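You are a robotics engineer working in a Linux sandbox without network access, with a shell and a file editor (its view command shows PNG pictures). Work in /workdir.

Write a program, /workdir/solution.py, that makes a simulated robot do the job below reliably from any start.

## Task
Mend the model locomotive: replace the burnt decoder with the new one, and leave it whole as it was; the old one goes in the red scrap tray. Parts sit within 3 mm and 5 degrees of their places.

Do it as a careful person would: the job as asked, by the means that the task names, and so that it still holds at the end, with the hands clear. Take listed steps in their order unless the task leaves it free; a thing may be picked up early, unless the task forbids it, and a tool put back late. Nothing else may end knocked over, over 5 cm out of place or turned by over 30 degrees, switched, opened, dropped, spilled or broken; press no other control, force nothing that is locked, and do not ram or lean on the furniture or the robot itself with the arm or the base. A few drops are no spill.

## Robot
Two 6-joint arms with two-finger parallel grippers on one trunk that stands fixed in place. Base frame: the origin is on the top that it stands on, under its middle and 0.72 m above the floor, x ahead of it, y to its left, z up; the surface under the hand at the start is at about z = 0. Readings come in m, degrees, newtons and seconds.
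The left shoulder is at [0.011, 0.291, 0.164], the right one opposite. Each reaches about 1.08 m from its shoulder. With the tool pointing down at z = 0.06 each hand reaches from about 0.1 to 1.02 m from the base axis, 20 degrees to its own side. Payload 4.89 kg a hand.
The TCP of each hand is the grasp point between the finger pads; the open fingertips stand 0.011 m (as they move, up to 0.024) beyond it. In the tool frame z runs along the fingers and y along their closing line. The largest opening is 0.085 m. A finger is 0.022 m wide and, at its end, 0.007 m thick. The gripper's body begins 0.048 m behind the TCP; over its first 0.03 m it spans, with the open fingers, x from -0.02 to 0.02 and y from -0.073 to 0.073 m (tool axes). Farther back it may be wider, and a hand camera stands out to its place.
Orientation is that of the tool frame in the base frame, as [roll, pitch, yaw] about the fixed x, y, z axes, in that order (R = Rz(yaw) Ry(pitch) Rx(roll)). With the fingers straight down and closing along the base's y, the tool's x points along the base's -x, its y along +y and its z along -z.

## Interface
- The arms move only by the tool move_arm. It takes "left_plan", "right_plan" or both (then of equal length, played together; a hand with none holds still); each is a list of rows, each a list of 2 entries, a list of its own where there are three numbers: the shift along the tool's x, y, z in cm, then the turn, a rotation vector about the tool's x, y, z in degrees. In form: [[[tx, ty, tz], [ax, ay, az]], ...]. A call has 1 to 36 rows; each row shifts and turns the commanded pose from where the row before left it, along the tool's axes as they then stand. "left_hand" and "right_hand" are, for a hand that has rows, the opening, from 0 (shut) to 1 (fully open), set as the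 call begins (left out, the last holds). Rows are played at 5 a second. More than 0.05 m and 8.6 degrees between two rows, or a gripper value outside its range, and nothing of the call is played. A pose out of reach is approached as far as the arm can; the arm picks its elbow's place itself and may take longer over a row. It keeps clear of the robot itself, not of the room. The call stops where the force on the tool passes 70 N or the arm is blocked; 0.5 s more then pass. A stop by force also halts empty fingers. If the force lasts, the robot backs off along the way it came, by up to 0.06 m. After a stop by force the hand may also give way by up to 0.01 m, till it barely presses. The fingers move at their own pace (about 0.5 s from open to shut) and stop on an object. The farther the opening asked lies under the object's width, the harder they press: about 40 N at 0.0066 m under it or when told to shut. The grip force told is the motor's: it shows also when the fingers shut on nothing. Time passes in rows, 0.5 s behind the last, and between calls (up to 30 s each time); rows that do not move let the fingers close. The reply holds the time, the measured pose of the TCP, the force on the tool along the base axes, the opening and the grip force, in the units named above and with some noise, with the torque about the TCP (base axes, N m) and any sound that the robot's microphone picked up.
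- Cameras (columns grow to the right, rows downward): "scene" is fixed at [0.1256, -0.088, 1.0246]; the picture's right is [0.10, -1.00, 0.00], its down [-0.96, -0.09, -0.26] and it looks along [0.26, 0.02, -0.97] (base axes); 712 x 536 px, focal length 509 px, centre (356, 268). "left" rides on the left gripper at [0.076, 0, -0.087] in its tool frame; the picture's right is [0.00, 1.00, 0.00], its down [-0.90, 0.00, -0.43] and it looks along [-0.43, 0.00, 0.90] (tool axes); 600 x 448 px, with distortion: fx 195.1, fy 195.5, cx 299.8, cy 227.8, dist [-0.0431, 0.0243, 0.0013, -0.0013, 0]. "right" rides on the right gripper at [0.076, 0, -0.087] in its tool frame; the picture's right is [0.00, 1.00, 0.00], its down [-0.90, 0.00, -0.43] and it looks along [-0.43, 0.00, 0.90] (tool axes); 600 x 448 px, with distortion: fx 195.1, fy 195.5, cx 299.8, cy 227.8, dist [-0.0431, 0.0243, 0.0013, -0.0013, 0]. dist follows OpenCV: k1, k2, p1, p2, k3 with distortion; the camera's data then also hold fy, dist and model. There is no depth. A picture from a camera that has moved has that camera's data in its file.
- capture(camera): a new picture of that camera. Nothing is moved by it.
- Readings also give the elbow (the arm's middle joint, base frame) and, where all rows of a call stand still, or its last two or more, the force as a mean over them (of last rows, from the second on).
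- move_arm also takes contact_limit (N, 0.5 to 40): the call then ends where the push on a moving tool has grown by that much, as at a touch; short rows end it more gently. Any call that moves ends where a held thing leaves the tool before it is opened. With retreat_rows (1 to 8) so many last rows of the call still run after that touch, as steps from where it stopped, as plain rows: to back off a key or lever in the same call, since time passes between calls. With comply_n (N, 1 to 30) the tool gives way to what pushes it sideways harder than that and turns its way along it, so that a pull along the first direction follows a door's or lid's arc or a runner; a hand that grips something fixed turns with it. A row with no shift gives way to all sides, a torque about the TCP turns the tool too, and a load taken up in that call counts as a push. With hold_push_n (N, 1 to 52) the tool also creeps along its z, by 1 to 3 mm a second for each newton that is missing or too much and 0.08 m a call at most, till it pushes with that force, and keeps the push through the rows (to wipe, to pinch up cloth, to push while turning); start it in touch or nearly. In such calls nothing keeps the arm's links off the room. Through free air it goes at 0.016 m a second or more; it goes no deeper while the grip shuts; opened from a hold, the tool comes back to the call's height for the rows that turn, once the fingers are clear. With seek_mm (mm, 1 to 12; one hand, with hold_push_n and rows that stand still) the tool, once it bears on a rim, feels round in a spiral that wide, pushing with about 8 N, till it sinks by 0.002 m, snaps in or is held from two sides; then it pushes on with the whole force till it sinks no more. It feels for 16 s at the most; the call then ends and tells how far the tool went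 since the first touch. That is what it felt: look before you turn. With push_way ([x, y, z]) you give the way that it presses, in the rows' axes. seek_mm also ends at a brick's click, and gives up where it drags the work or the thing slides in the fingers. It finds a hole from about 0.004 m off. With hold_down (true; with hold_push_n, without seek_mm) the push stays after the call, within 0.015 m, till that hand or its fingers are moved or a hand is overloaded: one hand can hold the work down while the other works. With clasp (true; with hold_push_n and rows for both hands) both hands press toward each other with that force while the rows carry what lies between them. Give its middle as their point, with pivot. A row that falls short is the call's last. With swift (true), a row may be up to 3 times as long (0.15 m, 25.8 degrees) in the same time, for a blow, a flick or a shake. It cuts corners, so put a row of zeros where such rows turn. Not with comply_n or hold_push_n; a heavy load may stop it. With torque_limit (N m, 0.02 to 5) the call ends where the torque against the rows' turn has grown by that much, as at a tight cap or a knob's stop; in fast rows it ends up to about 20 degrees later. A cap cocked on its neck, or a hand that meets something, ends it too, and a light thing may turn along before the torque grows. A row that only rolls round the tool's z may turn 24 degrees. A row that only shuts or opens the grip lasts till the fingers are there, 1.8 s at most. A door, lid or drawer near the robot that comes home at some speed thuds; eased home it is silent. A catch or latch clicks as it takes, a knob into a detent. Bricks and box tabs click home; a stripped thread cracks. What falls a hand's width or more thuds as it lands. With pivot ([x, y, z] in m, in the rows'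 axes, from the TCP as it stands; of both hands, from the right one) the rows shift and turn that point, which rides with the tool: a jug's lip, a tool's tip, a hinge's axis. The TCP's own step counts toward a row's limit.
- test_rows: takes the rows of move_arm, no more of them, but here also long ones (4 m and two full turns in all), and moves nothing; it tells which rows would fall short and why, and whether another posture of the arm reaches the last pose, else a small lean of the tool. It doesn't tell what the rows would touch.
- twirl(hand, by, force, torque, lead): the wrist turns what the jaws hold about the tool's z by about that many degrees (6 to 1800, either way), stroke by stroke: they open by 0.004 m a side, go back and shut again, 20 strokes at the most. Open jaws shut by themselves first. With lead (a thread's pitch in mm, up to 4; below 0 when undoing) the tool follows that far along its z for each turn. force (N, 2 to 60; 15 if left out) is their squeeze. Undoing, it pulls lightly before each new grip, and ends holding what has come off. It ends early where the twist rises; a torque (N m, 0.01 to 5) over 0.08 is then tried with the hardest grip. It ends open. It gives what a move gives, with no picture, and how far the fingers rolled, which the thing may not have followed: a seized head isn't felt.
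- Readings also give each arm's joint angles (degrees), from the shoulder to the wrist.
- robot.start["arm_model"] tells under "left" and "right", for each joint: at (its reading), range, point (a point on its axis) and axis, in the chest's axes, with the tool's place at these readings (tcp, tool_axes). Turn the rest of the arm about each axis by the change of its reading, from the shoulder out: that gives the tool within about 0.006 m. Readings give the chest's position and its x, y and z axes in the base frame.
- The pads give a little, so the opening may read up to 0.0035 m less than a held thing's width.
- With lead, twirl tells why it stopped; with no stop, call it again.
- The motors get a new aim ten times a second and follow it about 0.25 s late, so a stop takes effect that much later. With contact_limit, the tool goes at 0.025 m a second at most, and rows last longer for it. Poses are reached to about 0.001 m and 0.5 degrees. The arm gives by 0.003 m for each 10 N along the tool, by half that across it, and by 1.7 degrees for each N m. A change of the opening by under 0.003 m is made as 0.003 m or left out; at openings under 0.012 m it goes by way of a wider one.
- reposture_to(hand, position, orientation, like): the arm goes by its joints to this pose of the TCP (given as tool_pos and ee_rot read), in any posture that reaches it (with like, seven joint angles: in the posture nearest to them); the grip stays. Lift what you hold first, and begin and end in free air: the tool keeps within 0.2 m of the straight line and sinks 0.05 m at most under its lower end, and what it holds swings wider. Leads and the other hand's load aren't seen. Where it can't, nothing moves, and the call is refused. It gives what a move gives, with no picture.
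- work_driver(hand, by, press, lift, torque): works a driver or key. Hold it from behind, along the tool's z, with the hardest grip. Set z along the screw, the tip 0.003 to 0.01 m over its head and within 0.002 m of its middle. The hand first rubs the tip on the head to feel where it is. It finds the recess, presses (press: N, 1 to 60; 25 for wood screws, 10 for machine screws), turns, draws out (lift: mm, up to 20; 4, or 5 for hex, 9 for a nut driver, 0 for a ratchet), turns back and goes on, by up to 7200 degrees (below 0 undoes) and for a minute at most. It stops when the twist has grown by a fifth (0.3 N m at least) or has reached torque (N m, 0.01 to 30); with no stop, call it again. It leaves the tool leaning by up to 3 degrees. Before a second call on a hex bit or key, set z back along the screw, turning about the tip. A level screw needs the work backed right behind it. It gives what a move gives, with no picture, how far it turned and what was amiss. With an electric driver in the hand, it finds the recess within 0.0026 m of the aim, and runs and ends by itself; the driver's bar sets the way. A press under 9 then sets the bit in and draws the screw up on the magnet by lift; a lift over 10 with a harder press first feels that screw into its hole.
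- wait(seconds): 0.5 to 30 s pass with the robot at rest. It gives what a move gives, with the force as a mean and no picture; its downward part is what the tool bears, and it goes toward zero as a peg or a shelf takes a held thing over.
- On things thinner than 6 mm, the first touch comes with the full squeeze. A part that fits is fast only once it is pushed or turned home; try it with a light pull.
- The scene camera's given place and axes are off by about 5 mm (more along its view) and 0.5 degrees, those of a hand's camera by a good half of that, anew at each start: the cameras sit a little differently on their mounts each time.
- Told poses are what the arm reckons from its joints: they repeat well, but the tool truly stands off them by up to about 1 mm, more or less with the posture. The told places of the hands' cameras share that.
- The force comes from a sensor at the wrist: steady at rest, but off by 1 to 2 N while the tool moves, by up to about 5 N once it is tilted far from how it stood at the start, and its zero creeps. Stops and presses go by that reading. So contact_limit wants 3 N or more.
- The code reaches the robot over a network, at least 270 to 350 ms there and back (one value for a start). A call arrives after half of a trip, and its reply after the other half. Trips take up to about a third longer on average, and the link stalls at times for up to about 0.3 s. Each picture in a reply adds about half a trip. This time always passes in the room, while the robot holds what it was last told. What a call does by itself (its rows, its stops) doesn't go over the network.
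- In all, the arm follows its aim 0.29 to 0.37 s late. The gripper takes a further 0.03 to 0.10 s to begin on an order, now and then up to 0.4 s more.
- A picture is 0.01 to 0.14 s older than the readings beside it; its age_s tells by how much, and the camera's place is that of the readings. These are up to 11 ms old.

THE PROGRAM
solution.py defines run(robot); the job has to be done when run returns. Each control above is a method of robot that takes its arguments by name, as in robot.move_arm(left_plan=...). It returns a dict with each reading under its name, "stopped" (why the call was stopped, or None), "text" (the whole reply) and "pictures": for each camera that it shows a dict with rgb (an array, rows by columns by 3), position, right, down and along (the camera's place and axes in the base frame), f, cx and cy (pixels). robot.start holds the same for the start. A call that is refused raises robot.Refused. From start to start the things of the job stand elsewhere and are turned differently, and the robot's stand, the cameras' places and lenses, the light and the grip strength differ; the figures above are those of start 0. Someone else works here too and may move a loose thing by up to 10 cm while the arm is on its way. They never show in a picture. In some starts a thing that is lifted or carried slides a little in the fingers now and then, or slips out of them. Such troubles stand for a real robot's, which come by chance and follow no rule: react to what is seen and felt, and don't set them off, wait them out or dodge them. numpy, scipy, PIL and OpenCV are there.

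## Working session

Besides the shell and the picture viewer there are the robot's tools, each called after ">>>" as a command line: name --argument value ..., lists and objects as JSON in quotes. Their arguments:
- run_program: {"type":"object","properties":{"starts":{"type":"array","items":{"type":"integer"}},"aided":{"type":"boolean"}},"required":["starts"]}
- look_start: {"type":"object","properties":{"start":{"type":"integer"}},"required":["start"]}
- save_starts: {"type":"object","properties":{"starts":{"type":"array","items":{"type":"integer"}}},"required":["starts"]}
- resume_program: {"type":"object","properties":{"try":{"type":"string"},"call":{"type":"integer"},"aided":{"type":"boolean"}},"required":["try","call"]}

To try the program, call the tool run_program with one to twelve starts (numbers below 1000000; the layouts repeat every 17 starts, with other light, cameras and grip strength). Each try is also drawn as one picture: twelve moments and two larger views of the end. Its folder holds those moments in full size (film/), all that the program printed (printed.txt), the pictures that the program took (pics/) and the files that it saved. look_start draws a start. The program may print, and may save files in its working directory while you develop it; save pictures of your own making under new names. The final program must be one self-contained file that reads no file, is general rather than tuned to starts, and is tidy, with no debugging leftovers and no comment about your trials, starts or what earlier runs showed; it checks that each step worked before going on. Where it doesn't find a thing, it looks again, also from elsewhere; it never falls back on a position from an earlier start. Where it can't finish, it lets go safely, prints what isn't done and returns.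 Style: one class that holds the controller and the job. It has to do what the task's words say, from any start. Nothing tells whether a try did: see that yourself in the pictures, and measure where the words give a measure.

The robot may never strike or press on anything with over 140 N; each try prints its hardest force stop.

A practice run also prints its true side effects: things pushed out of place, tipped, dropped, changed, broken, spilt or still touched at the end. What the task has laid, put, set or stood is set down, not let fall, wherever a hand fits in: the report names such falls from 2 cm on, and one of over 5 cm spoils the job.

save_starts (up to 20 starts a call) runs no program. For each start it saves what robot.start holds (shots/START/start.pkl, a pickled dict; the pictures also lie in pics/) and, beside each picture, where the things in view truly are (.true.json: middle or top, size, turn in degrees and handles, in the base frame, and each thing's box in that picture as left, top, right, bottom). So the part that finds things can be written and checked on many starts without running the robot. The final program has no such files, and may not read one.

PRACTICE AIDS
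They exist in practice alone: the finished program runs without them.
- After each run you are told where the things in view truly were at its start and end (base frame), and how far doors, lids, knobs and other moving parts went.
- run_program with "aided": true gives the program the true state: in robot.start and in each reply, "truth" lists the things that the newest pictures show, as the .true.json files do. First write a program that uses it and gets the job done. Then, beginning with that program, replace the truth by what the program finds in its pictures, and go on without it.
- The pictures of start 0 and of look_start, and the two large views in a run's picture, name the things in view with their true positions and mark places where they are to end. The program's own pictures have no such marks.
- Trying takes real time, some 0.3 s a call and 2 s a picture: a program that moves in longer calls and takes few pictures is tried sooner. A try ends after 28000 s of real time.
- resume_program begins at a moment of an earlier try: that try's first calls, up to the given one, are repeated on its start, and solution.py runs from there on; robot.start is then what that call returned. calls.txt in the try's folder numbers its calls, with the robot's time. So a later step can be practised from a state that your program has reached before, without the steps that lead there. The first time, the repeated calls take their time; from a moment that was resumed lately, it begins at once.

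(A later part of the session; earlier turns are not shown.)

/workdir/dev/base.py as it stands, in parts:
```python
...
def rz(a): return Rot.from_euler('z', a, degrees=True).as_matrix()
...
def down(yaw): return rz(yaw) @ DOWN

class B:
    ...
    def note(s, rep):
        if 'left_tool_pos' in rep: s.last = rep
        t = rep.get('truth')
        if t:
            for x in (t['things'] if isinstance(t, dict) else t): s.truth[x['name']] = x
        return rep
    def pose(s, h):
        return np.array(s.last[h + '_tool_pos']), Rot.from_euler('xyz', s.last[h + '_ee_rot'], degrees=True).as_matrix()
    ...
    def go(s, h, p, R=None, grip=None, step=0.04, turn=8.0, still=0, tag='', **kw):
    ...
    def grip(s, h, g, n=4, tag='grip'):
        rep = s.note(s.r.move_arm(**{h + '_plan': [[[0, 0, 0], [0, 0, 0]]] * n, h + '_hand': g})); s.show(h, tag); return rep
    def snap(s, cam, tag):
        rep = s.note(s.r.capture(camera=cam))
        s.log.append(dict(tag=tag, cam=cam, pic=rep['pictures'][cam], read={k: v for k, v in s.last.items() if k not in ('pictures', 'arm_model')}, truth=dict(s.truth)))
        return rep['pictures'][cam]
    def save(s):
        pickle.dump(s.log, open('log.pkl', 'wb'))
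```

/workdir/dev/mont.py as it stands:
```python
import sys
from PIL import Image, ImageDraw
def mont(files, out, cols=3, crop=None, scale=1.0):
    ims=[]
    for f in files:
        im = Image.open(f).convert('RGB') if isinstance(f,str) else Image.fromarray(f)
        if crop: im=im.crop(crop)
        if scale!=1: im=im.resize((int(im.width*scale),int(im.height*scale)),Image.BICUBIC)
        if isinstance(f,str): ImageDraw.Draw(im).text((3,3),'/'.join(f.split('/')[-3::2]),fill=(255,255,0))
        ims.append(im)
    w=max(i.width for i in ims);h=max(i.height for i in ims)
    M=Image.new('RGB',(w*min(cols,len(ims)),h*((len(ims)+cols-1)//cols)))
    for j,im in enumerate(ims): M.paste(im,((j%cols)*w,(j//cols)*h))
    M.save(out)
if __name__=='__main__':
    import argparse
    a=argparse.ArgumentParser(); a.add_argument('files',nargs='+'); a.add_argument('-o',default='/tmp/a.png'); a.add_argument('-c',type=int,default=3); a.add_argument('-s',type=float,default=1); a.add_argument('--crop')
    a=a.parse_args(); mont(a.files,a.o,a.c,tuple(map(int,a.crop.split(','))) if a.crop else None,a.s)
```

>>> run_program --starts '[0]' --aided true

```text
start 0: the program crashed; ended at 87 s after 45 calls; force stops 1, the hardest at 70 N; side effects: none; picture: runs/004_start0/film.png
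truly, at the start (base frame, m): locomotive chassis middle [0.28, -0.026, 0.056], turned -54.0 degrees; new decoder middle [0.282, -0.28, 0.011], turned 72.0 degrees; engine hood middle [0.294, -0.045, 0.077], turned -54.0 degrees; loco scrap top [0.44, -0.233, 0.004], turned -101.0 degrees; locomotive leaflet middle [0.625, 0.025, 0.133], turned -88.0 degrees; red scrap tray middle [0.44, -0.233, 0.013], turned -101.0 degrees; decoder holder middle [0.312, -0.23, 0.006], turned -94.0 degrees
truly, at the end (base frame, m): locomotive chassis middle [0.288, 0.215, 0.056], turned -54.0 degrees; new decoder middle [0.282, -0.28, 0.011], turned 72.0 degrees; engine hood middle [0.313, 0.193, 0.079], turned -53.0 degrees; loco scrap top [0.44, -0.233, 0.004], turned -101.0 degrees; decoder holder middle [0.312, -0.23, 0.006], turned -94.0 degrees; red scrap tray middle [0.44, -0.233, 0.013], turned -101.0 degrees; locomotive leaflet middle [0.625, 0.025, 0.133], turned -88.0 degrees
ong as the tool got"]
   push [-0.1 -0.1 -0.2] F [-7.1  1.7 13.8] 0.0399 ['heard: snap']
   lift [ 0.7 -0.5  1.1] F [ -0.6  -0.  -17.4] 0.0399 []
up [ 2.2 -0.1 11.5] F [ -0.2   0.5 -19.6] 0.0399 []
hood 2,0 touch [5.4 0.4 7.2] F [ 5.9  1.  -7.4] 0.0399 ["stopped in row 10 (left hand): the force on the tool changed by as much as was asked; the commanded pose now lies on the row's line, as far along as the tool got"]
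   push [5.2 0.5 0.4] F [ 0.1  1.9 15.3] 0.0399 []
   lift [3.6 0.1 2.2] F [ 3.5  0.8 -9.7] 0.0399 []
up [-1.6  1.3 15.5] F [  0.    0.4 -18.7] 0.0399 []
hood 0,1 touch [-0.7  1.  14.6] F [ -0.2   0.6 -19. ] 0.0399 ["stopped in row 4 (left hand): the force on the tool changed by as much as was asked; the commanded pose now lies on the row's line, as far along as the tool got"]
   push [2.1 1.1 9.5] F [ 7.8  0.5 -6.2] 0.0399 []
   lift [-1.6  0.9 16. ] F [ -0.    1.4 -18.8] 0.0399 []
up [ 0.4  2.2 12.6] F [  1.7   0.3 -16.7] 0.0399 []
hood 0,2 touch [ 0.4  2.1 12.6] F [  0.3   0.2 -17.8] 0.0399 ["stopped in row 3 (left hand): the force on the tool changed by as much as was asked; the commanded pose now lies on the row's line, as far along as the tool got"]
   push [3.2 2.5 8.1] F [ 6.9 -0.8 -6.9] 0.0399 []
   lift [-0.2  2.3 14. ] F [  0.    0.  -18.1] 0.0399 []
up [ 3.8  0.1 12.2] F [  0.2   0.1 -16.5] 0.0399 []
hood 3.5,0 touch [ 4.1  0.  12. ] F [ -0.7   0.9 -17.9] 0.0399 ["stopped in row 5 (left hand): the force on the tool changed by as much as was asked; the commanded pose now lies on the row's line, as far along as the tool got"]
   push [5.7 0.3 7.6] F [ 6.7  1.4 -6.7] 0.0399 []
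   lift [ 3.2  0.  14.7] F [ -0.5   0.1 -19.2] 0.0399 []
up [ 0.   3.4 12.7] F [  2.3   0.2 -15.4] 0.0399 []
hood 0,3.5 touch [ 0.6  3.2 11.9] F [ -0.5  -0.  -17.3] 0.0399 ["stopped in row 5 (left hand): the force on the tool changed by as much as was asked; the commanded pose now lies on the row's line, as far along as the tool got"]
   push [3.2 3.7 7.4] F [ 7.   1.2 -6.8] 0.0399 []
   lift [-0.4  3.4 13.1] F [  0.2   0.2 -17.6] 0.0399 []
Traceback (most recent call last):
  File "solution.py", line 89, in run
    d = np.array(T['burnt decoder']['centre']); print(T['locomotive chassis'])
                 ~^^^^^^^^^^^^^^^^^
KeyError: 'burnt decoder'
```

```bash
cd /workdir; grep -v "^up" runs/004_start0/printed.txt | sed 's/; the commanded pose is now the measured one//; s/stopped in row//' | cut -c1-250
```

```text
grip [0. 0. 0.] F [ 0.4 -1.4  0.7] 0.0399 []
pull [0.1 0.1 0. ] F [-1.4 -2.9  1. ] 0.0399 []
pull [-0.   0.1  0. ] F [-0.7 -3.1 -1.9] 0.0399 []
pull [0.3 0.4 3.7] F [ 0.2  0.3 -0.2] 0.0399 ['heard: pop']
pull [0.2 0.2 2.8] F [ 0.2  0.4 -0.2] 0.0399 []
hood 0,0 touch [-0.  -0.4  1.3] F [ 0.1 -0.1  1.3] 0.0399 [" 14 (left hand): the force on the tool changed by as much as was asked; the commanded pose now lies on the row's line, as far along as the tool got"]
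   push [ 0.3 -0.4  0.9] F [-2.7 -0.  14.9] 0.0399 []
   lift [ 0.4 -0.   7.2] F [-0.1 -0.3 -0.9] 0.0399 []
hood 1,0 touch [ 1.4 -0.6  4.8] F [-0.4 -0.2  0.7] 0.0399 [" 11 (left hand): the force on the tool changed by as much as was asked; the commanded pose now lies on the row's line, as far along as the tool got"]
   push [-0.1 -0.1 -0.2] F [-7.1  1.7 13.8] 0.0399 ['heard: snap']
   lift [ 0.7 -0.5  1.1] F [ -0.6  -0.  -17.4] 0.0399 []
hood 2,0 touch [5.4 0.4 7.2] F [ 5.9  1.  -7.4] 0.0399 [" 10 (left hand): the force on the tool changed by as much as was asked; the commanded pose now lies on the row's line, as far along as the tool got"]
   push [5.2 0.5 0.4] F [ 0.1  1.9 15.3] 0.0399 []
   lift [3.6 0.1 2.2] F [ 3.5  0.8 -9.7] 0.0399 []
hood 0,1 touch [-0.7  1.  14.6] F [ -0.2   0.6 -19. ] 0.0399 [" 4 (left hand): the force on the tool changed by as much as was asked; the commanded pose now lies on the row's line, as far along as the tool got"]
   push [2.1 1.1 9.5] F [ 7.8  0.5 -6.2] 0.0399 []
   lift [-1.6  0.9 16. ] F [ -0.    1.4 -18.8] 0.0399 []
hood 0,2 touch [ 0.4  2.1 12.6] F [  0.3   0.2 -17.8] 0.0399 [" 3 (left hand): the force on the tool changed by as much as was asked; the commanded pose now lies on the row's line, as far along as the tool got"]
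   push [3.2 2.5 8.1] F [ 6.9 -0.8 -6.9] 0.0399 []
   lift [-0.2  2.3 14. ] F [  0.    0.  -18.1] 0.0399 []
hood 3.5,0 touch [ 4.1  0.  12. ] F [ -0.7   0.9 -17.9] 0.0399 [" 5 (left hand): the force on the tool changed by as much as was asked; the commanded pose now lies on the row's line, as far along as the tool got"]
   push [5.7 0.3 7.6] F [ 6.7  1.4 -6.7] 0.0399 []
   lift [ 3.2  0.  14.7] F [ -0.5   0.1 -19.2] 0.0399 []
hood 0,3.5 touch [ 0.6  3.2 11.9] F [ -0.5  -0.  -17.3] 0.0399 [" 5 (left hand): the force on the tool changed by as much as was asked; the commanded pose now lies on the row's line, as far along as the tool got"]
   push [3.2 3.7 7.4] F [ 7.   1.2 -6.8] 0.0399 []
   lift [-0.4  3.4 13.1] F [  0.2   0.2 -17.6] 0.0399 []
Traceback (most recent call last):
  File "solution.py", line 89, in run
    d = np.array(T['burnt decoder']['centre']); print(T['locomotive chassis'])
                 ~^^^^^^^^^^^^^^^^^
KeyError: 'burnt decoder'
```

```bash
cd /workdir && cat > dev/e3.py <<'EOF'
def run(robot):
    b = B(robot)
    b.show = lambda *a, **k: None
    def say(tag, ref):
        r = b.last; p,R = b.pose('left')
        extra = [l[:40] for l in r['text'].split('\n') if not l.startswith(('left', 'right', 'chest', 'time_s', 'truth','stopped'))]
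        print(tag, np.round(rz(yaw).T@(p-ref)*1000,1), 'F', np.round(rz(yaw).T@r['left_ft_force'],1), r['left_gripper_width'], extra, 'STOP' if r['stopped'] else '')
    def fine(p,R):
        for i in range(3):
            b.go(h,p,R,still=2,step=0.01)
            if np.linalg.norm(b.pose(h)[0]-p)<0.0003: break
    def rel(dz, n=1, still=2, **kw):
        return b.note(robot.move_arm(left_plan=[[[0,0,-dz*100/n],[0,0,0]]]*n+[[[0,0,0],[0,0,0]]]*still, **kw))
    T = b.truth
    h = 'left'
    c = np.array(T['engine hood']['centre']); yaw = T['engine hood']['yaw']
    u = rz(yaw)[:,0]; v = rz(yaw)[:,1]; Z=np.array([0,0,1.])
    def pull(ref):
        for k in range(8):
            rel(0.001); say('   pull',ref)
            if b.pose(h)[0][2]-ref[2]>0.002 and abs(b.last['left_ft_force'][2])<3: return True
        return False
    def trials(name, ref, Rr, offs, opening, push):
        for dx,dy in offs:
            o=(u*dx+v*dy)/1000
            fine(ref+Z*0.012+o, Rr)
            rel(-0.016, 16, 0, contact_limit=4); say(f'{name} {dx},{dy} touch',ref)
            snapped=False
            for f in push:
                r=rel(0,1,7,hold_push_n=f); say(f'   push {f}',ref)
                if 'heard' in r['text']: snapped=True; break
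            rel(0,1,7,hold_push_n=1); 
            if snapped:
                b.grip(h,opening); fine(ref,Rr); b.grip(h,0); say('   regrip',ref)
                if not pull(ref): return False
        return True
    try:
        p,R = b.pose(h)
        b.go(h, [p[0],p[1],0.33])
        b.go(h, [c[0], c[1], 0.30], down(0))
        b.go(h, [c[0], c[1], 0.13], down(yaw)); 
        b.go(h, [c[0], c[1], 0.085], down(yaw), grip=0.7); fine(np.array([c[0],c[1],0.085]),down(yaw))
        b.grip(h, 0.0); ph,Rh = b.pose(h); say('grip',ph)
        pull(ph)
        if not trials('hood',ph,Rh,[(0,0),(-1,0),(2,0),(0,1),(0,2)],0.6,[10,15,20,28]): return
        b.go(h, [c[0], c[1], 0.16], down(yaw), step=0.02)
        b.go(h, [0.3, 0.2, 0.16], down(yaw))
        b.go(h, [0.3, 0.2, 0.04], down(yaw))
        b.go(h, [0.3, 0.2, 0.02], down(yaw), contact_limit=4, step=0.002)
        b.grip(h, 0.8)
        b.go(h, [0.3, 0.2, 0.16], down(yaw))
        d = c + u*0.023; d[2]=0.064
        b.go(h, [d[0],d[1],0.16], down(yaw), grip=1.0); b.snap(h,'old')
        d = np.array(T['burnt decoder']['centre']); print(T['locomotive chassis'])
        b.go(h, d+[0,0,0.04], down(yaw), grip=0.4)
        fine(d+[0,0,0.018], down(yaw))
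        b.grip(h,0.0); pd,Rd=b.pose(h); say('grip',pd)
        pull(pd)
        trials('dec',pd,Rd,[(0,0),(0.7,0),(1.4,0),(-1.4,0),(0,0.7),(0,1.4),(0,-1.4),(2.2,0),(0,2.2)],0.35,[6,10,15,20,28])
        b.snap(h,'held')
    finally:
        b.save()
EOF
cat dev/base.py dev/e3.py > solution.py
```

```text
(no output)
```

>>> run_program --starts '[0]' --aided true

```text
start 0: the program ran to its end; ended at 490 s after 242 calls; force stops 0; side effects: loco burnt is still touched; picture: runs/005_start0/film.png
truly, at the start (base frame, m): locomotive chassis middle [0.28, -0.026, 0.056], turned -54.0 degrees; new decoder middle [0.282, -0.28, 0.011], turned 72.0 degrees; engine hood middle [0.294, -0.045, 0.077], turned -54.0 degrees; loco scrap top [0.44, -0.233, 0.004], turned -101.0 degrees; locomotive leaflet middle [0.625, 0.025, 0.133], turned -88.0 degrees; red scrap tray middle [0.44, -0.233, 0.013], turned -101.0 degrees; decoder holder middle [0.312, -0.23, 0.006], turned -94.0 degrees
truly, at the end (base frame, m): locomotive chassis middle [0.279, -0.025, 0.056], turned -54.0 degrees; new decoder middle [0.282, -0.28, 0.011], turned 72.0 degrees; engine hood middle [0.3, 0.2, 0.025], turned -54.0 degrees; burnt decoder middle [0.307, -0.063, 0.069], turned -54.0 degrees; loco scrap top [0.44, -0.233, 0.004], turned -101.0 degrees; decoder holder middle [0.312, -0.23, 0.006], turned -94.0 degrees; red scrap tray middle [0.44, -0.233, 0.013], turned -101.0 degrees; locomotive leaflet middle [0.625, 0.025, 0.133], turned -88.0 degrees
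6] 0.0179 [] STOP
   push 6 [-1.1  0.5  1. ] F [ 2.5 -1.5  4.7] 0.0179 [] 
   push 10 [-0.7  0.6  0.9] F [-0.4  0.   9.8] 0.0179 [] 
   push 15 [-0.9  0.5 -0.1] F [ 2.2  0.7 12.6] 0.0179 ['heard: snap'] 
   regrip [-0.3 -0.   0. ] F [ 0.3  0.5 -0.5] 0.0179 ['heard: pop'] 
   pull [-0.  -0.2  1.1] F [-0.1  0.4  0.2] 0.0179 [] 
   pull [-0.1 -0.2  1.1] F [ 0.   0.2 -0.4] 0.0179 [] 
   pull [-0.3 -0.1  1.9] F [ 0.1  0.4 -0.7] 0.0179 [] 
   pull [ 0.1 -0.2  3.8] F [ 0.5  0.4 -1. ] 0.0179 [] 
dec 0,0.7 touch [-0.4  0.7  4.9] F [ 0.2  0.3 -0.3] 0.0179 [] STOP
   push 6 [0.2 0.7 1. ] F [-1.5 -1.   7.1] 0.0179 [] 
   push 10 [0.2 0.7 1. ] F [ 0.1 -2.6  9.7] 0.0179 [] 
   push 15 [0.5 0.6 0.8] F [-2.  -2.8 16.6] 0.0179 [] 
   push 20 [-0.1  0.4 -0.1] F [-4.6 -5.  19.4] 0.0179 ['heard: snap'] 
   regrip [-0.1  0.3 -0.2] F [ 0.1  0.2 -0.7] 0.0179 ['heard: pop'] 
   pull [0.  0.4 1. ] F [0.6 0.3 0.6] 0.0179 [] 
   pull [-0.   0.3  2. ] F [ 0.4  0.2 -0.3] 0.0179 [] 
dec 0,1.4 touch [-0.4  1.4  5.3] F [ 0.2  0.4 -0.6] 0.0179 [] STOP
   push 6 [-0.1  1.1  5. ] F [-2.8 -1.6  5.3] 0.0179 [] 
   push 10 [0.2 0.8 4.8] F [-3.1 -2.6  9.5] 0.0179 [] 
   push 15 [0.1 0.9 0.9] F [-1.4 -4.2 13.5] 0.0179 [] 
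   push 20 [ 0.2  0.7 -0.1] F [-4.3 -4.5 19.3] 0.0179 ['heard: snap'] 
   regrip [-0.2  0.5  0.4] F [-0.7  3.6  1.3] 0.0179 [] 
   pull [-0.2  0.1  1.6] F [ 0.6  0.9 -0.5] 0.0179 ['heard: pop'] 
   pull [-0.2  0.2  2. ] F [ 0.5  0.1 -0.9] 0.0179 [] 
dec 0,-1.4 touch [-0.1 -1.5  6.2] F [0.6 0.4 0. ] 0.0179 [] STOP
   push 6 [ 0.  -1.5  6.2] F [-0.6  0.5  4.7] 0.0179 [] 
   push 10 [ 0.1 -1.6  6.2] F [-2.4  0.8 10. ] 0.0179 [] 
   push 15 [ 0.2 -1.5  6.2] F [-3.7  0.7 14.6] 0.0179 [] 
   push 20 [ 0.2 -1.5  6.2] F [-5.4  0.6 19.6] 0.0179 [] 
   push 28 [ 0.4 -1.5  6.2] F [-7.4  0.5 27.3] 0.0179 [] 
dec 2.2,0 touch [ 2.  -0.5  6.2] F [ 0.7  0.6 -0.1] 0.0179 [] STOP
   push 6 [ 2.1 -0.5  6.2] F [-1.   0.7  4.8] 0.0179 [] 
   push 10 [ 2.1 -0.5  6.2] F [-2.3  0.9  9.7] 0.0179 [] 
   push 15 [ 2.2 -0.5  6.2] F [-4.1  0.9 14.4] 0.0179 [] 
   push 20 [ 2.3 -0.6  6.1] F [-5.6  0.7 19.6] 0.0179 [] 
   push 28 [ 2.4 -0.5  6.1] F [-6.4 -1.2 28.6] 0.0179 [] 
dec 0,2.2 touch [0.4 1.9 6.2] F [ 0.5  0.4 -0.3] 0.0179 [] STOP
   push 6 [0.5 1.9 6.2] F [-1.2  0.4  4.2] 0.0179 [] 
   push 10 [0.6 1.9 6.1] F [-3.1  0.  12.1] 0.0179 [] 
   push 15 [0.6 1.9 6.1] F [-3.8  0.3 14. ] 0.0179 [] 
   push 20 [0.8 1.9 6.1] F [-5.4  0.2 19.2] 0.0179 [] 
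   push 28 [0.9 1.8 6.1] F [-7.4 -0.  26.6] 0.0179 []
```

```bash
cd /workdir; cat runs/005_start0/printed.txt | cut -c1-150 | head -90
```

```text
grip [0. 0. 0.] F [-1.1 -2.9  0.6] 0.0399 ['heard: pop'] 
   pull [-0.1 -0.1  1. ] F [ 0.4 -0.6  0.6] 0.0399 [] 
   pull [0.1 0.  1.4] F [-0.6 -2.3 -1.3] 0.0399 [] 
   pull [0.  0.  2.6] F [-0.1 -0.3 -1. ] 0.0399 [] 
hood 0,0 touch [-0.   0.1  5.1] F [ 0.7  0.1 -0.2] 0.0399 [] STOP
   push 10 [0.3 0.2 1.2] F [ 0.2 -2.1  9.8] 0.0399 [] 
   push 15 [0.4 0.1 1.1] F [-3.2 -1.  15.1] 0.0399 [] 
   push 20 [0.4 0.2 0.9] F [-2.1 -2.3 19.3] 0.0399 [] 
   push 28 [-0.  -0.4  0. ] F [-8.8 -3.  28.5] 0.0399 ['heard: snap'] 
   regrip [ 0.5 -0.5  0.3] F [ 2.7 -1.  -0.2] 0.0399 [] 
   pull [ 0.5 -0.5  0.3] F [ 3.9 -0.9 -0.7] 0.0399 [] 
   pull [ 0.5 -0.5  0.3] F [ 4.8 -0.9 -3.4] 0.0399 [] 
   pull [ 0.5 -0.5  0.3] F [ 5.6 -1.  -5.7] 0.0399 [] 
   pull [ 0.1 -0.2  0.3] F [ 4.8 -0.2 -7.8] 0.0399 [] 
   pull [ 0.2 -0.1  0.6] F [ 4.   0.4 -9.7] 0.0399 [] 
   pull [-0.1 -0.1  1.1] F [  3.8   0.3 -11. ] 0.0399 [] 
   pull [ 0.2 -0.   7.2] F [-0.2  0.1 -1.5] 0.0399 ['heard: pop'] 
hood -1,0 touch [-0.8 -0.2  1.5] F [ 0.5 -0.1  0.2] 0.0399 [] STOP
   push 10 [-0.2 -0.1  1.4] F [-0.8 -0.1  9.4] 0.0399 [] 
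   push 15 [ 0.2 -0.1  1.4] F [-3.8 -0.1 14.9] 0.0399 [] 
   push 20 [0.1 0.  1.3] F [-2.5 -1.5 19.3] 0.0399 [] 
   push 28 [-0.2 -0.3  0.4] F [-8.1  0.4 27.6] 0.0399 ['heard: snap'] 
   regrip [ 0.4  0.1 -0.5] F [-1.4 -3.4  0.2] 0.0399 [] 
   pull [ 0.4  0.1 -0.5] F [-0.6 -3.7 -0.5] 0.0399 [] 
   pull [ 0.4  0.1 -0.5] F [-0.  -3.6 -3.1] 0.0399 [] 
   pull [ 0.4  0.1 -0.5] F [ 1.1 -3.5 -5.6] 0.0399 [] 
   pull [ 0.4  0.1 -0.5] F [ 1.6 -3.  -8.1] 0.0399 [] 
   pull [ 0.4  0.3 -0.5] F [  4.   -0.8 -10.8] 0.0399 [] 
   pull [-0.3  0.2  0.1] F [  2.8  -0.7 -12.1] 0.0399 [] 
   pull [0.1 0.7 6.6] F [-0.1  0.4 -1.3] 0.0399 ['heard: pop'] 
hood 2,0 touch [ 2.1 -0.3  5.5] F [0.8 0.3 0.4] 0.0399 [] STOP
   push 10 [ 2.6 -0.4  4.6] F [0.2 0.5 9.9] 0.0399 [] 
   push 15 [ 3.2 -0.1  2.5] F [ 1.7 -1.5 12.6] 0.0399 [] 
   push 20 [ 3.1 -0.2  2. ] F [-0.4  0.7 18.8] 0.0399 [] 
   push 28 [ 3.2 -0.2  2. ] F [-2.8  0.8 26. ] 0.0399 [] 
hood 0,1 touch [0.7 0.5 2.5] F [ 0.2 -0.2  0.8] 0.0399 [] STOP
   push 10 [0.8 0.6 1.3] F [-3.6 -0.4  9.9] 0.0399 [] 
   push 15 [0.8 0.6 0.9] F [-5.9 -0.5 14.1] 0.0399 [] 
   push 20 [0.6 0.4 0. ] F [-6.2 -0.3 17.8] 0.0399 [] 
   push 28 [ 0.1  0.3 -1.6] F [-9.2  0.3 28. ] 0.0399 ['heard: snap'] 
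   regrip [0.3 0.  0.6] F [-0.5  0.2  2.7] 0.0399 [] 
   pull [0.3 0.  0.5] F [ 0.4  0.7 -0.4] 0.0399 [] 
   pull [0.3 0.  0.4] F [ 0.3  0.4 -3.1] 0.0399 [] 
   pull [0.3 0.  0.4] F [ 0.6  0.5 -6.6] 0.0399 [] 
   pull [0.3 0.  0.4] F [ 0.9  0.6 -9.7] 0.0399 [] 
   pull [0.3 0.  0.4] F [  1.2   0.5 -12.9] 0.0399 [] 
   pull [-0.2  0.1  1. ] F [ -0.    0.1 -15.4] 0.0399 [] 
   pull [-0.1  0.6  6.8] F [ 0.4  0.2 -1.2] 0.0399 ['heard: pop'] 
hood 0,2 touch [0.2 2.2 6.2] F [-0.   0.1  0.7] 0.0399 [] STOP
   push 10 [0.1 2.2 5.7] F [-2.   0.2  9.6] 0.0399 [] 
   push 15 [0.  2.2 5.5] F [-3.5  0.1 14.1] 0.0399 [] 
   push 20 [0.1 2.2 5.3] F [-5.4  0.2 19.7] 0.0399 [] 
   push 28 [ 0.5  0.4 -0.2] F [-1.9 -7.3 16.6] 0.0399 ['heard: snap'] 
   regrip [0.5 0.2 1. ] F [1.3 3.  1.8] 0.0399 [] 
   pull [0.5 0.2 1. ] F [ 2.4  3.3 -0.6] 0.0399 [] 
   pull [0.5 0.1 1. ] F [ 3.2  3.1 -3.2] 0.0399 [] 
   pull [0.5 0.1 1. ] F [ 3.6  3.3 -5.5] 0.0399 [] 
   pull [0.5 0.1 1. ] F [ 4.4  3.3 -8.2] 0.0399 [] 
   pull [0.5 0.1 1. ] F [  3.8   0.7 -10.3] 0.0399 [] 
   pull [ 0.1 -0.6  0.9] F [  4.    0.6 -13. ] 0.0399 [] 
   pull [-0.2 -0.6  1.4] F [  3.5   1.1 -13.8] 0.0399 [] 
   pull [ 0.3 -0.8  8.1] F [-0.4  0.  -0.9] 0.0399 ['heard: pop'] 
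{'name': 'locomotive chassis', 'centre': [0.279, -0.025, 0.056], 'size': [0.23, 0.096, 0.111], 'yaw': -54.0, 'tilt': 0, 'foot_top_z': [0.0, 0.111]}
grip [0. 0. 0.] F [0.6 1.9 0.5] 0.0179 ['heard: pop'] 
   pull [ 0.2 -0.1  1. ] F [0.2 0.7 0.6] 0.0179 [] 
   pull [ 0.2 -0.1  1. ] F [ 0.3  0.6 -0.3] 0.0179 [] 
   pull [0.1 0.2 2.1] F [ 0.3  0.3 -0.2] 0.0179 [] 
dec 0,0 touch [0.1 0.  1.2] F [ 0.7  0.6 -0.1] 0.0179 [] STOP
   push 6 [0.5 0.1 1.1] F [-0.8  0.4  4.8] 0.0179 [] 
   push 10 [ 0.4 -0.1  1. ] F [-0.8  2.3  9.5] 0.0179 [] 
   push 15 [0.6 0.1 0.9] F [-3.8  0.7 15. ] 0.0179 [] 
   push 20 [-0.   0.3 -0.3] F [-3.4  3.1 19.9] 0.0179 ['heard: snap'] 
   regrip [ 0.5  0.  -0.3] F [ 1.1  2.7 -0.5] 0.0179 ['heard: pop'] 
   pull [0.5 0.  0.8] F [0.4 0.7 0.3] 0.0179 [] 
   pull [ 0.4 -0.1  1.9] F [ 0.3  0.6 -1. ] 0.0179 [] 
   pull [ 0.5 -0.1  2.8] F [ 0.9  1.3 -1.1] 0.0179 [] 
dec 0.7,0 touch [0.9 0.1 1.1] F [-0.  -0.2  0.5] 0.0179 [] STOP
   push 6 [1.1 0.1 1. ] F [-0.8 -0.1  4.8] 0.0179 [] 
   push 10 [1.3 0.2 0.9] F [-2.6  0.3  9.7] 0.0179 [] 
   push 15 [1.1 0.1 0.7] F [-0.6  0.7 15.9] 0.0179 [] 
   push 20 [ 1.   0.2 -0.2] F [-4.4  2.5 20.4] 0.0179 ['heard: snap'] 
   regrip [-0.6 -0.3 -0.1] F [ 0.   1.7 -0.6] 0.0179 ['heard: pop'] 
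   pull [-0.5 -0.3  0.9] F [-2.1  2.9  0.4] 0.0179 [] 
   pull [-0.4  0.   2.1] F [-0.7  0.7 -0.7] 0.0179 [] 
dec 1.4,0 touch [1.2 0.5 5.8] F [-0.   0.3  0.3] 0.0179 [] STOP
   push 6 [1.3 0.4 5.7] F [-1.5 -0.2  5. ] 0.0179 [] 
   push 10 [1.4 0.5 5.7] F [-3.4 -0.   9.7] 0.0179 [] 
   push 15 [1.4 0.4 5.7] F [-4.7 -0.3 14.6] 0.0179 [] 
   push 20 [1.7 0.4 5.7] F [-6.4 -0.2 19.7] 0.0179 [] 
   push 28 [1.7 0.3 5.7] F [-8.8 -0.4 27.3] 0.0179 [] 
```

```bash
cd /workdir
python3 - <<'EOF'
import pickle, numpy as np, cv2, json
out=[]
for i in range(17):
    d=pickle.load(open(f'shots/{i}/start.pkl','rb')); p=d['pictures']['scene']
    xs=np.arange(0.95,-0.35,-0.004); ys=np.arange(0.9,-1.0,-0.004)
    X,Y=np.meshgrid(xs,ys,indexing='ij'); P=np.stack([X,Y,0*X],-1)-p['position']
    z=P@p['along']; u=p['cx']+p['f']*(P@p['right'])/z; v=p['cy']+p['f']*(P@p['down'])/z
    u[z<0]=-1
    im=cv2.remap(p['rgb'],u.astype('f4'),v.astype('f4'),cv2.INTER_LINEAR)
    for y in (-0.42,-0.7,0.42,0.7): cv2.line(im,(int((0.9-y)/0.004),0),(int((0.9-y)/0.004),im.shape[0]),(255,255,0),1)
    for x in (0,-0.1,0.6): cv2.line(im,(0,int((0.95-x)/0.004)),(im.shape[1],int((0.95-x)/0.004)),(255,255,0),1)
    cv2.putText(im,str(i),(5,20),0,0.7,(255,0,0),2)
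    out.append(im)
import sys; sys.path.insert(0,'dev')
from mont import mont
mont(out,'/tmp/a.png',5,None,0.8)
EOF
```

```text
(no output)
```

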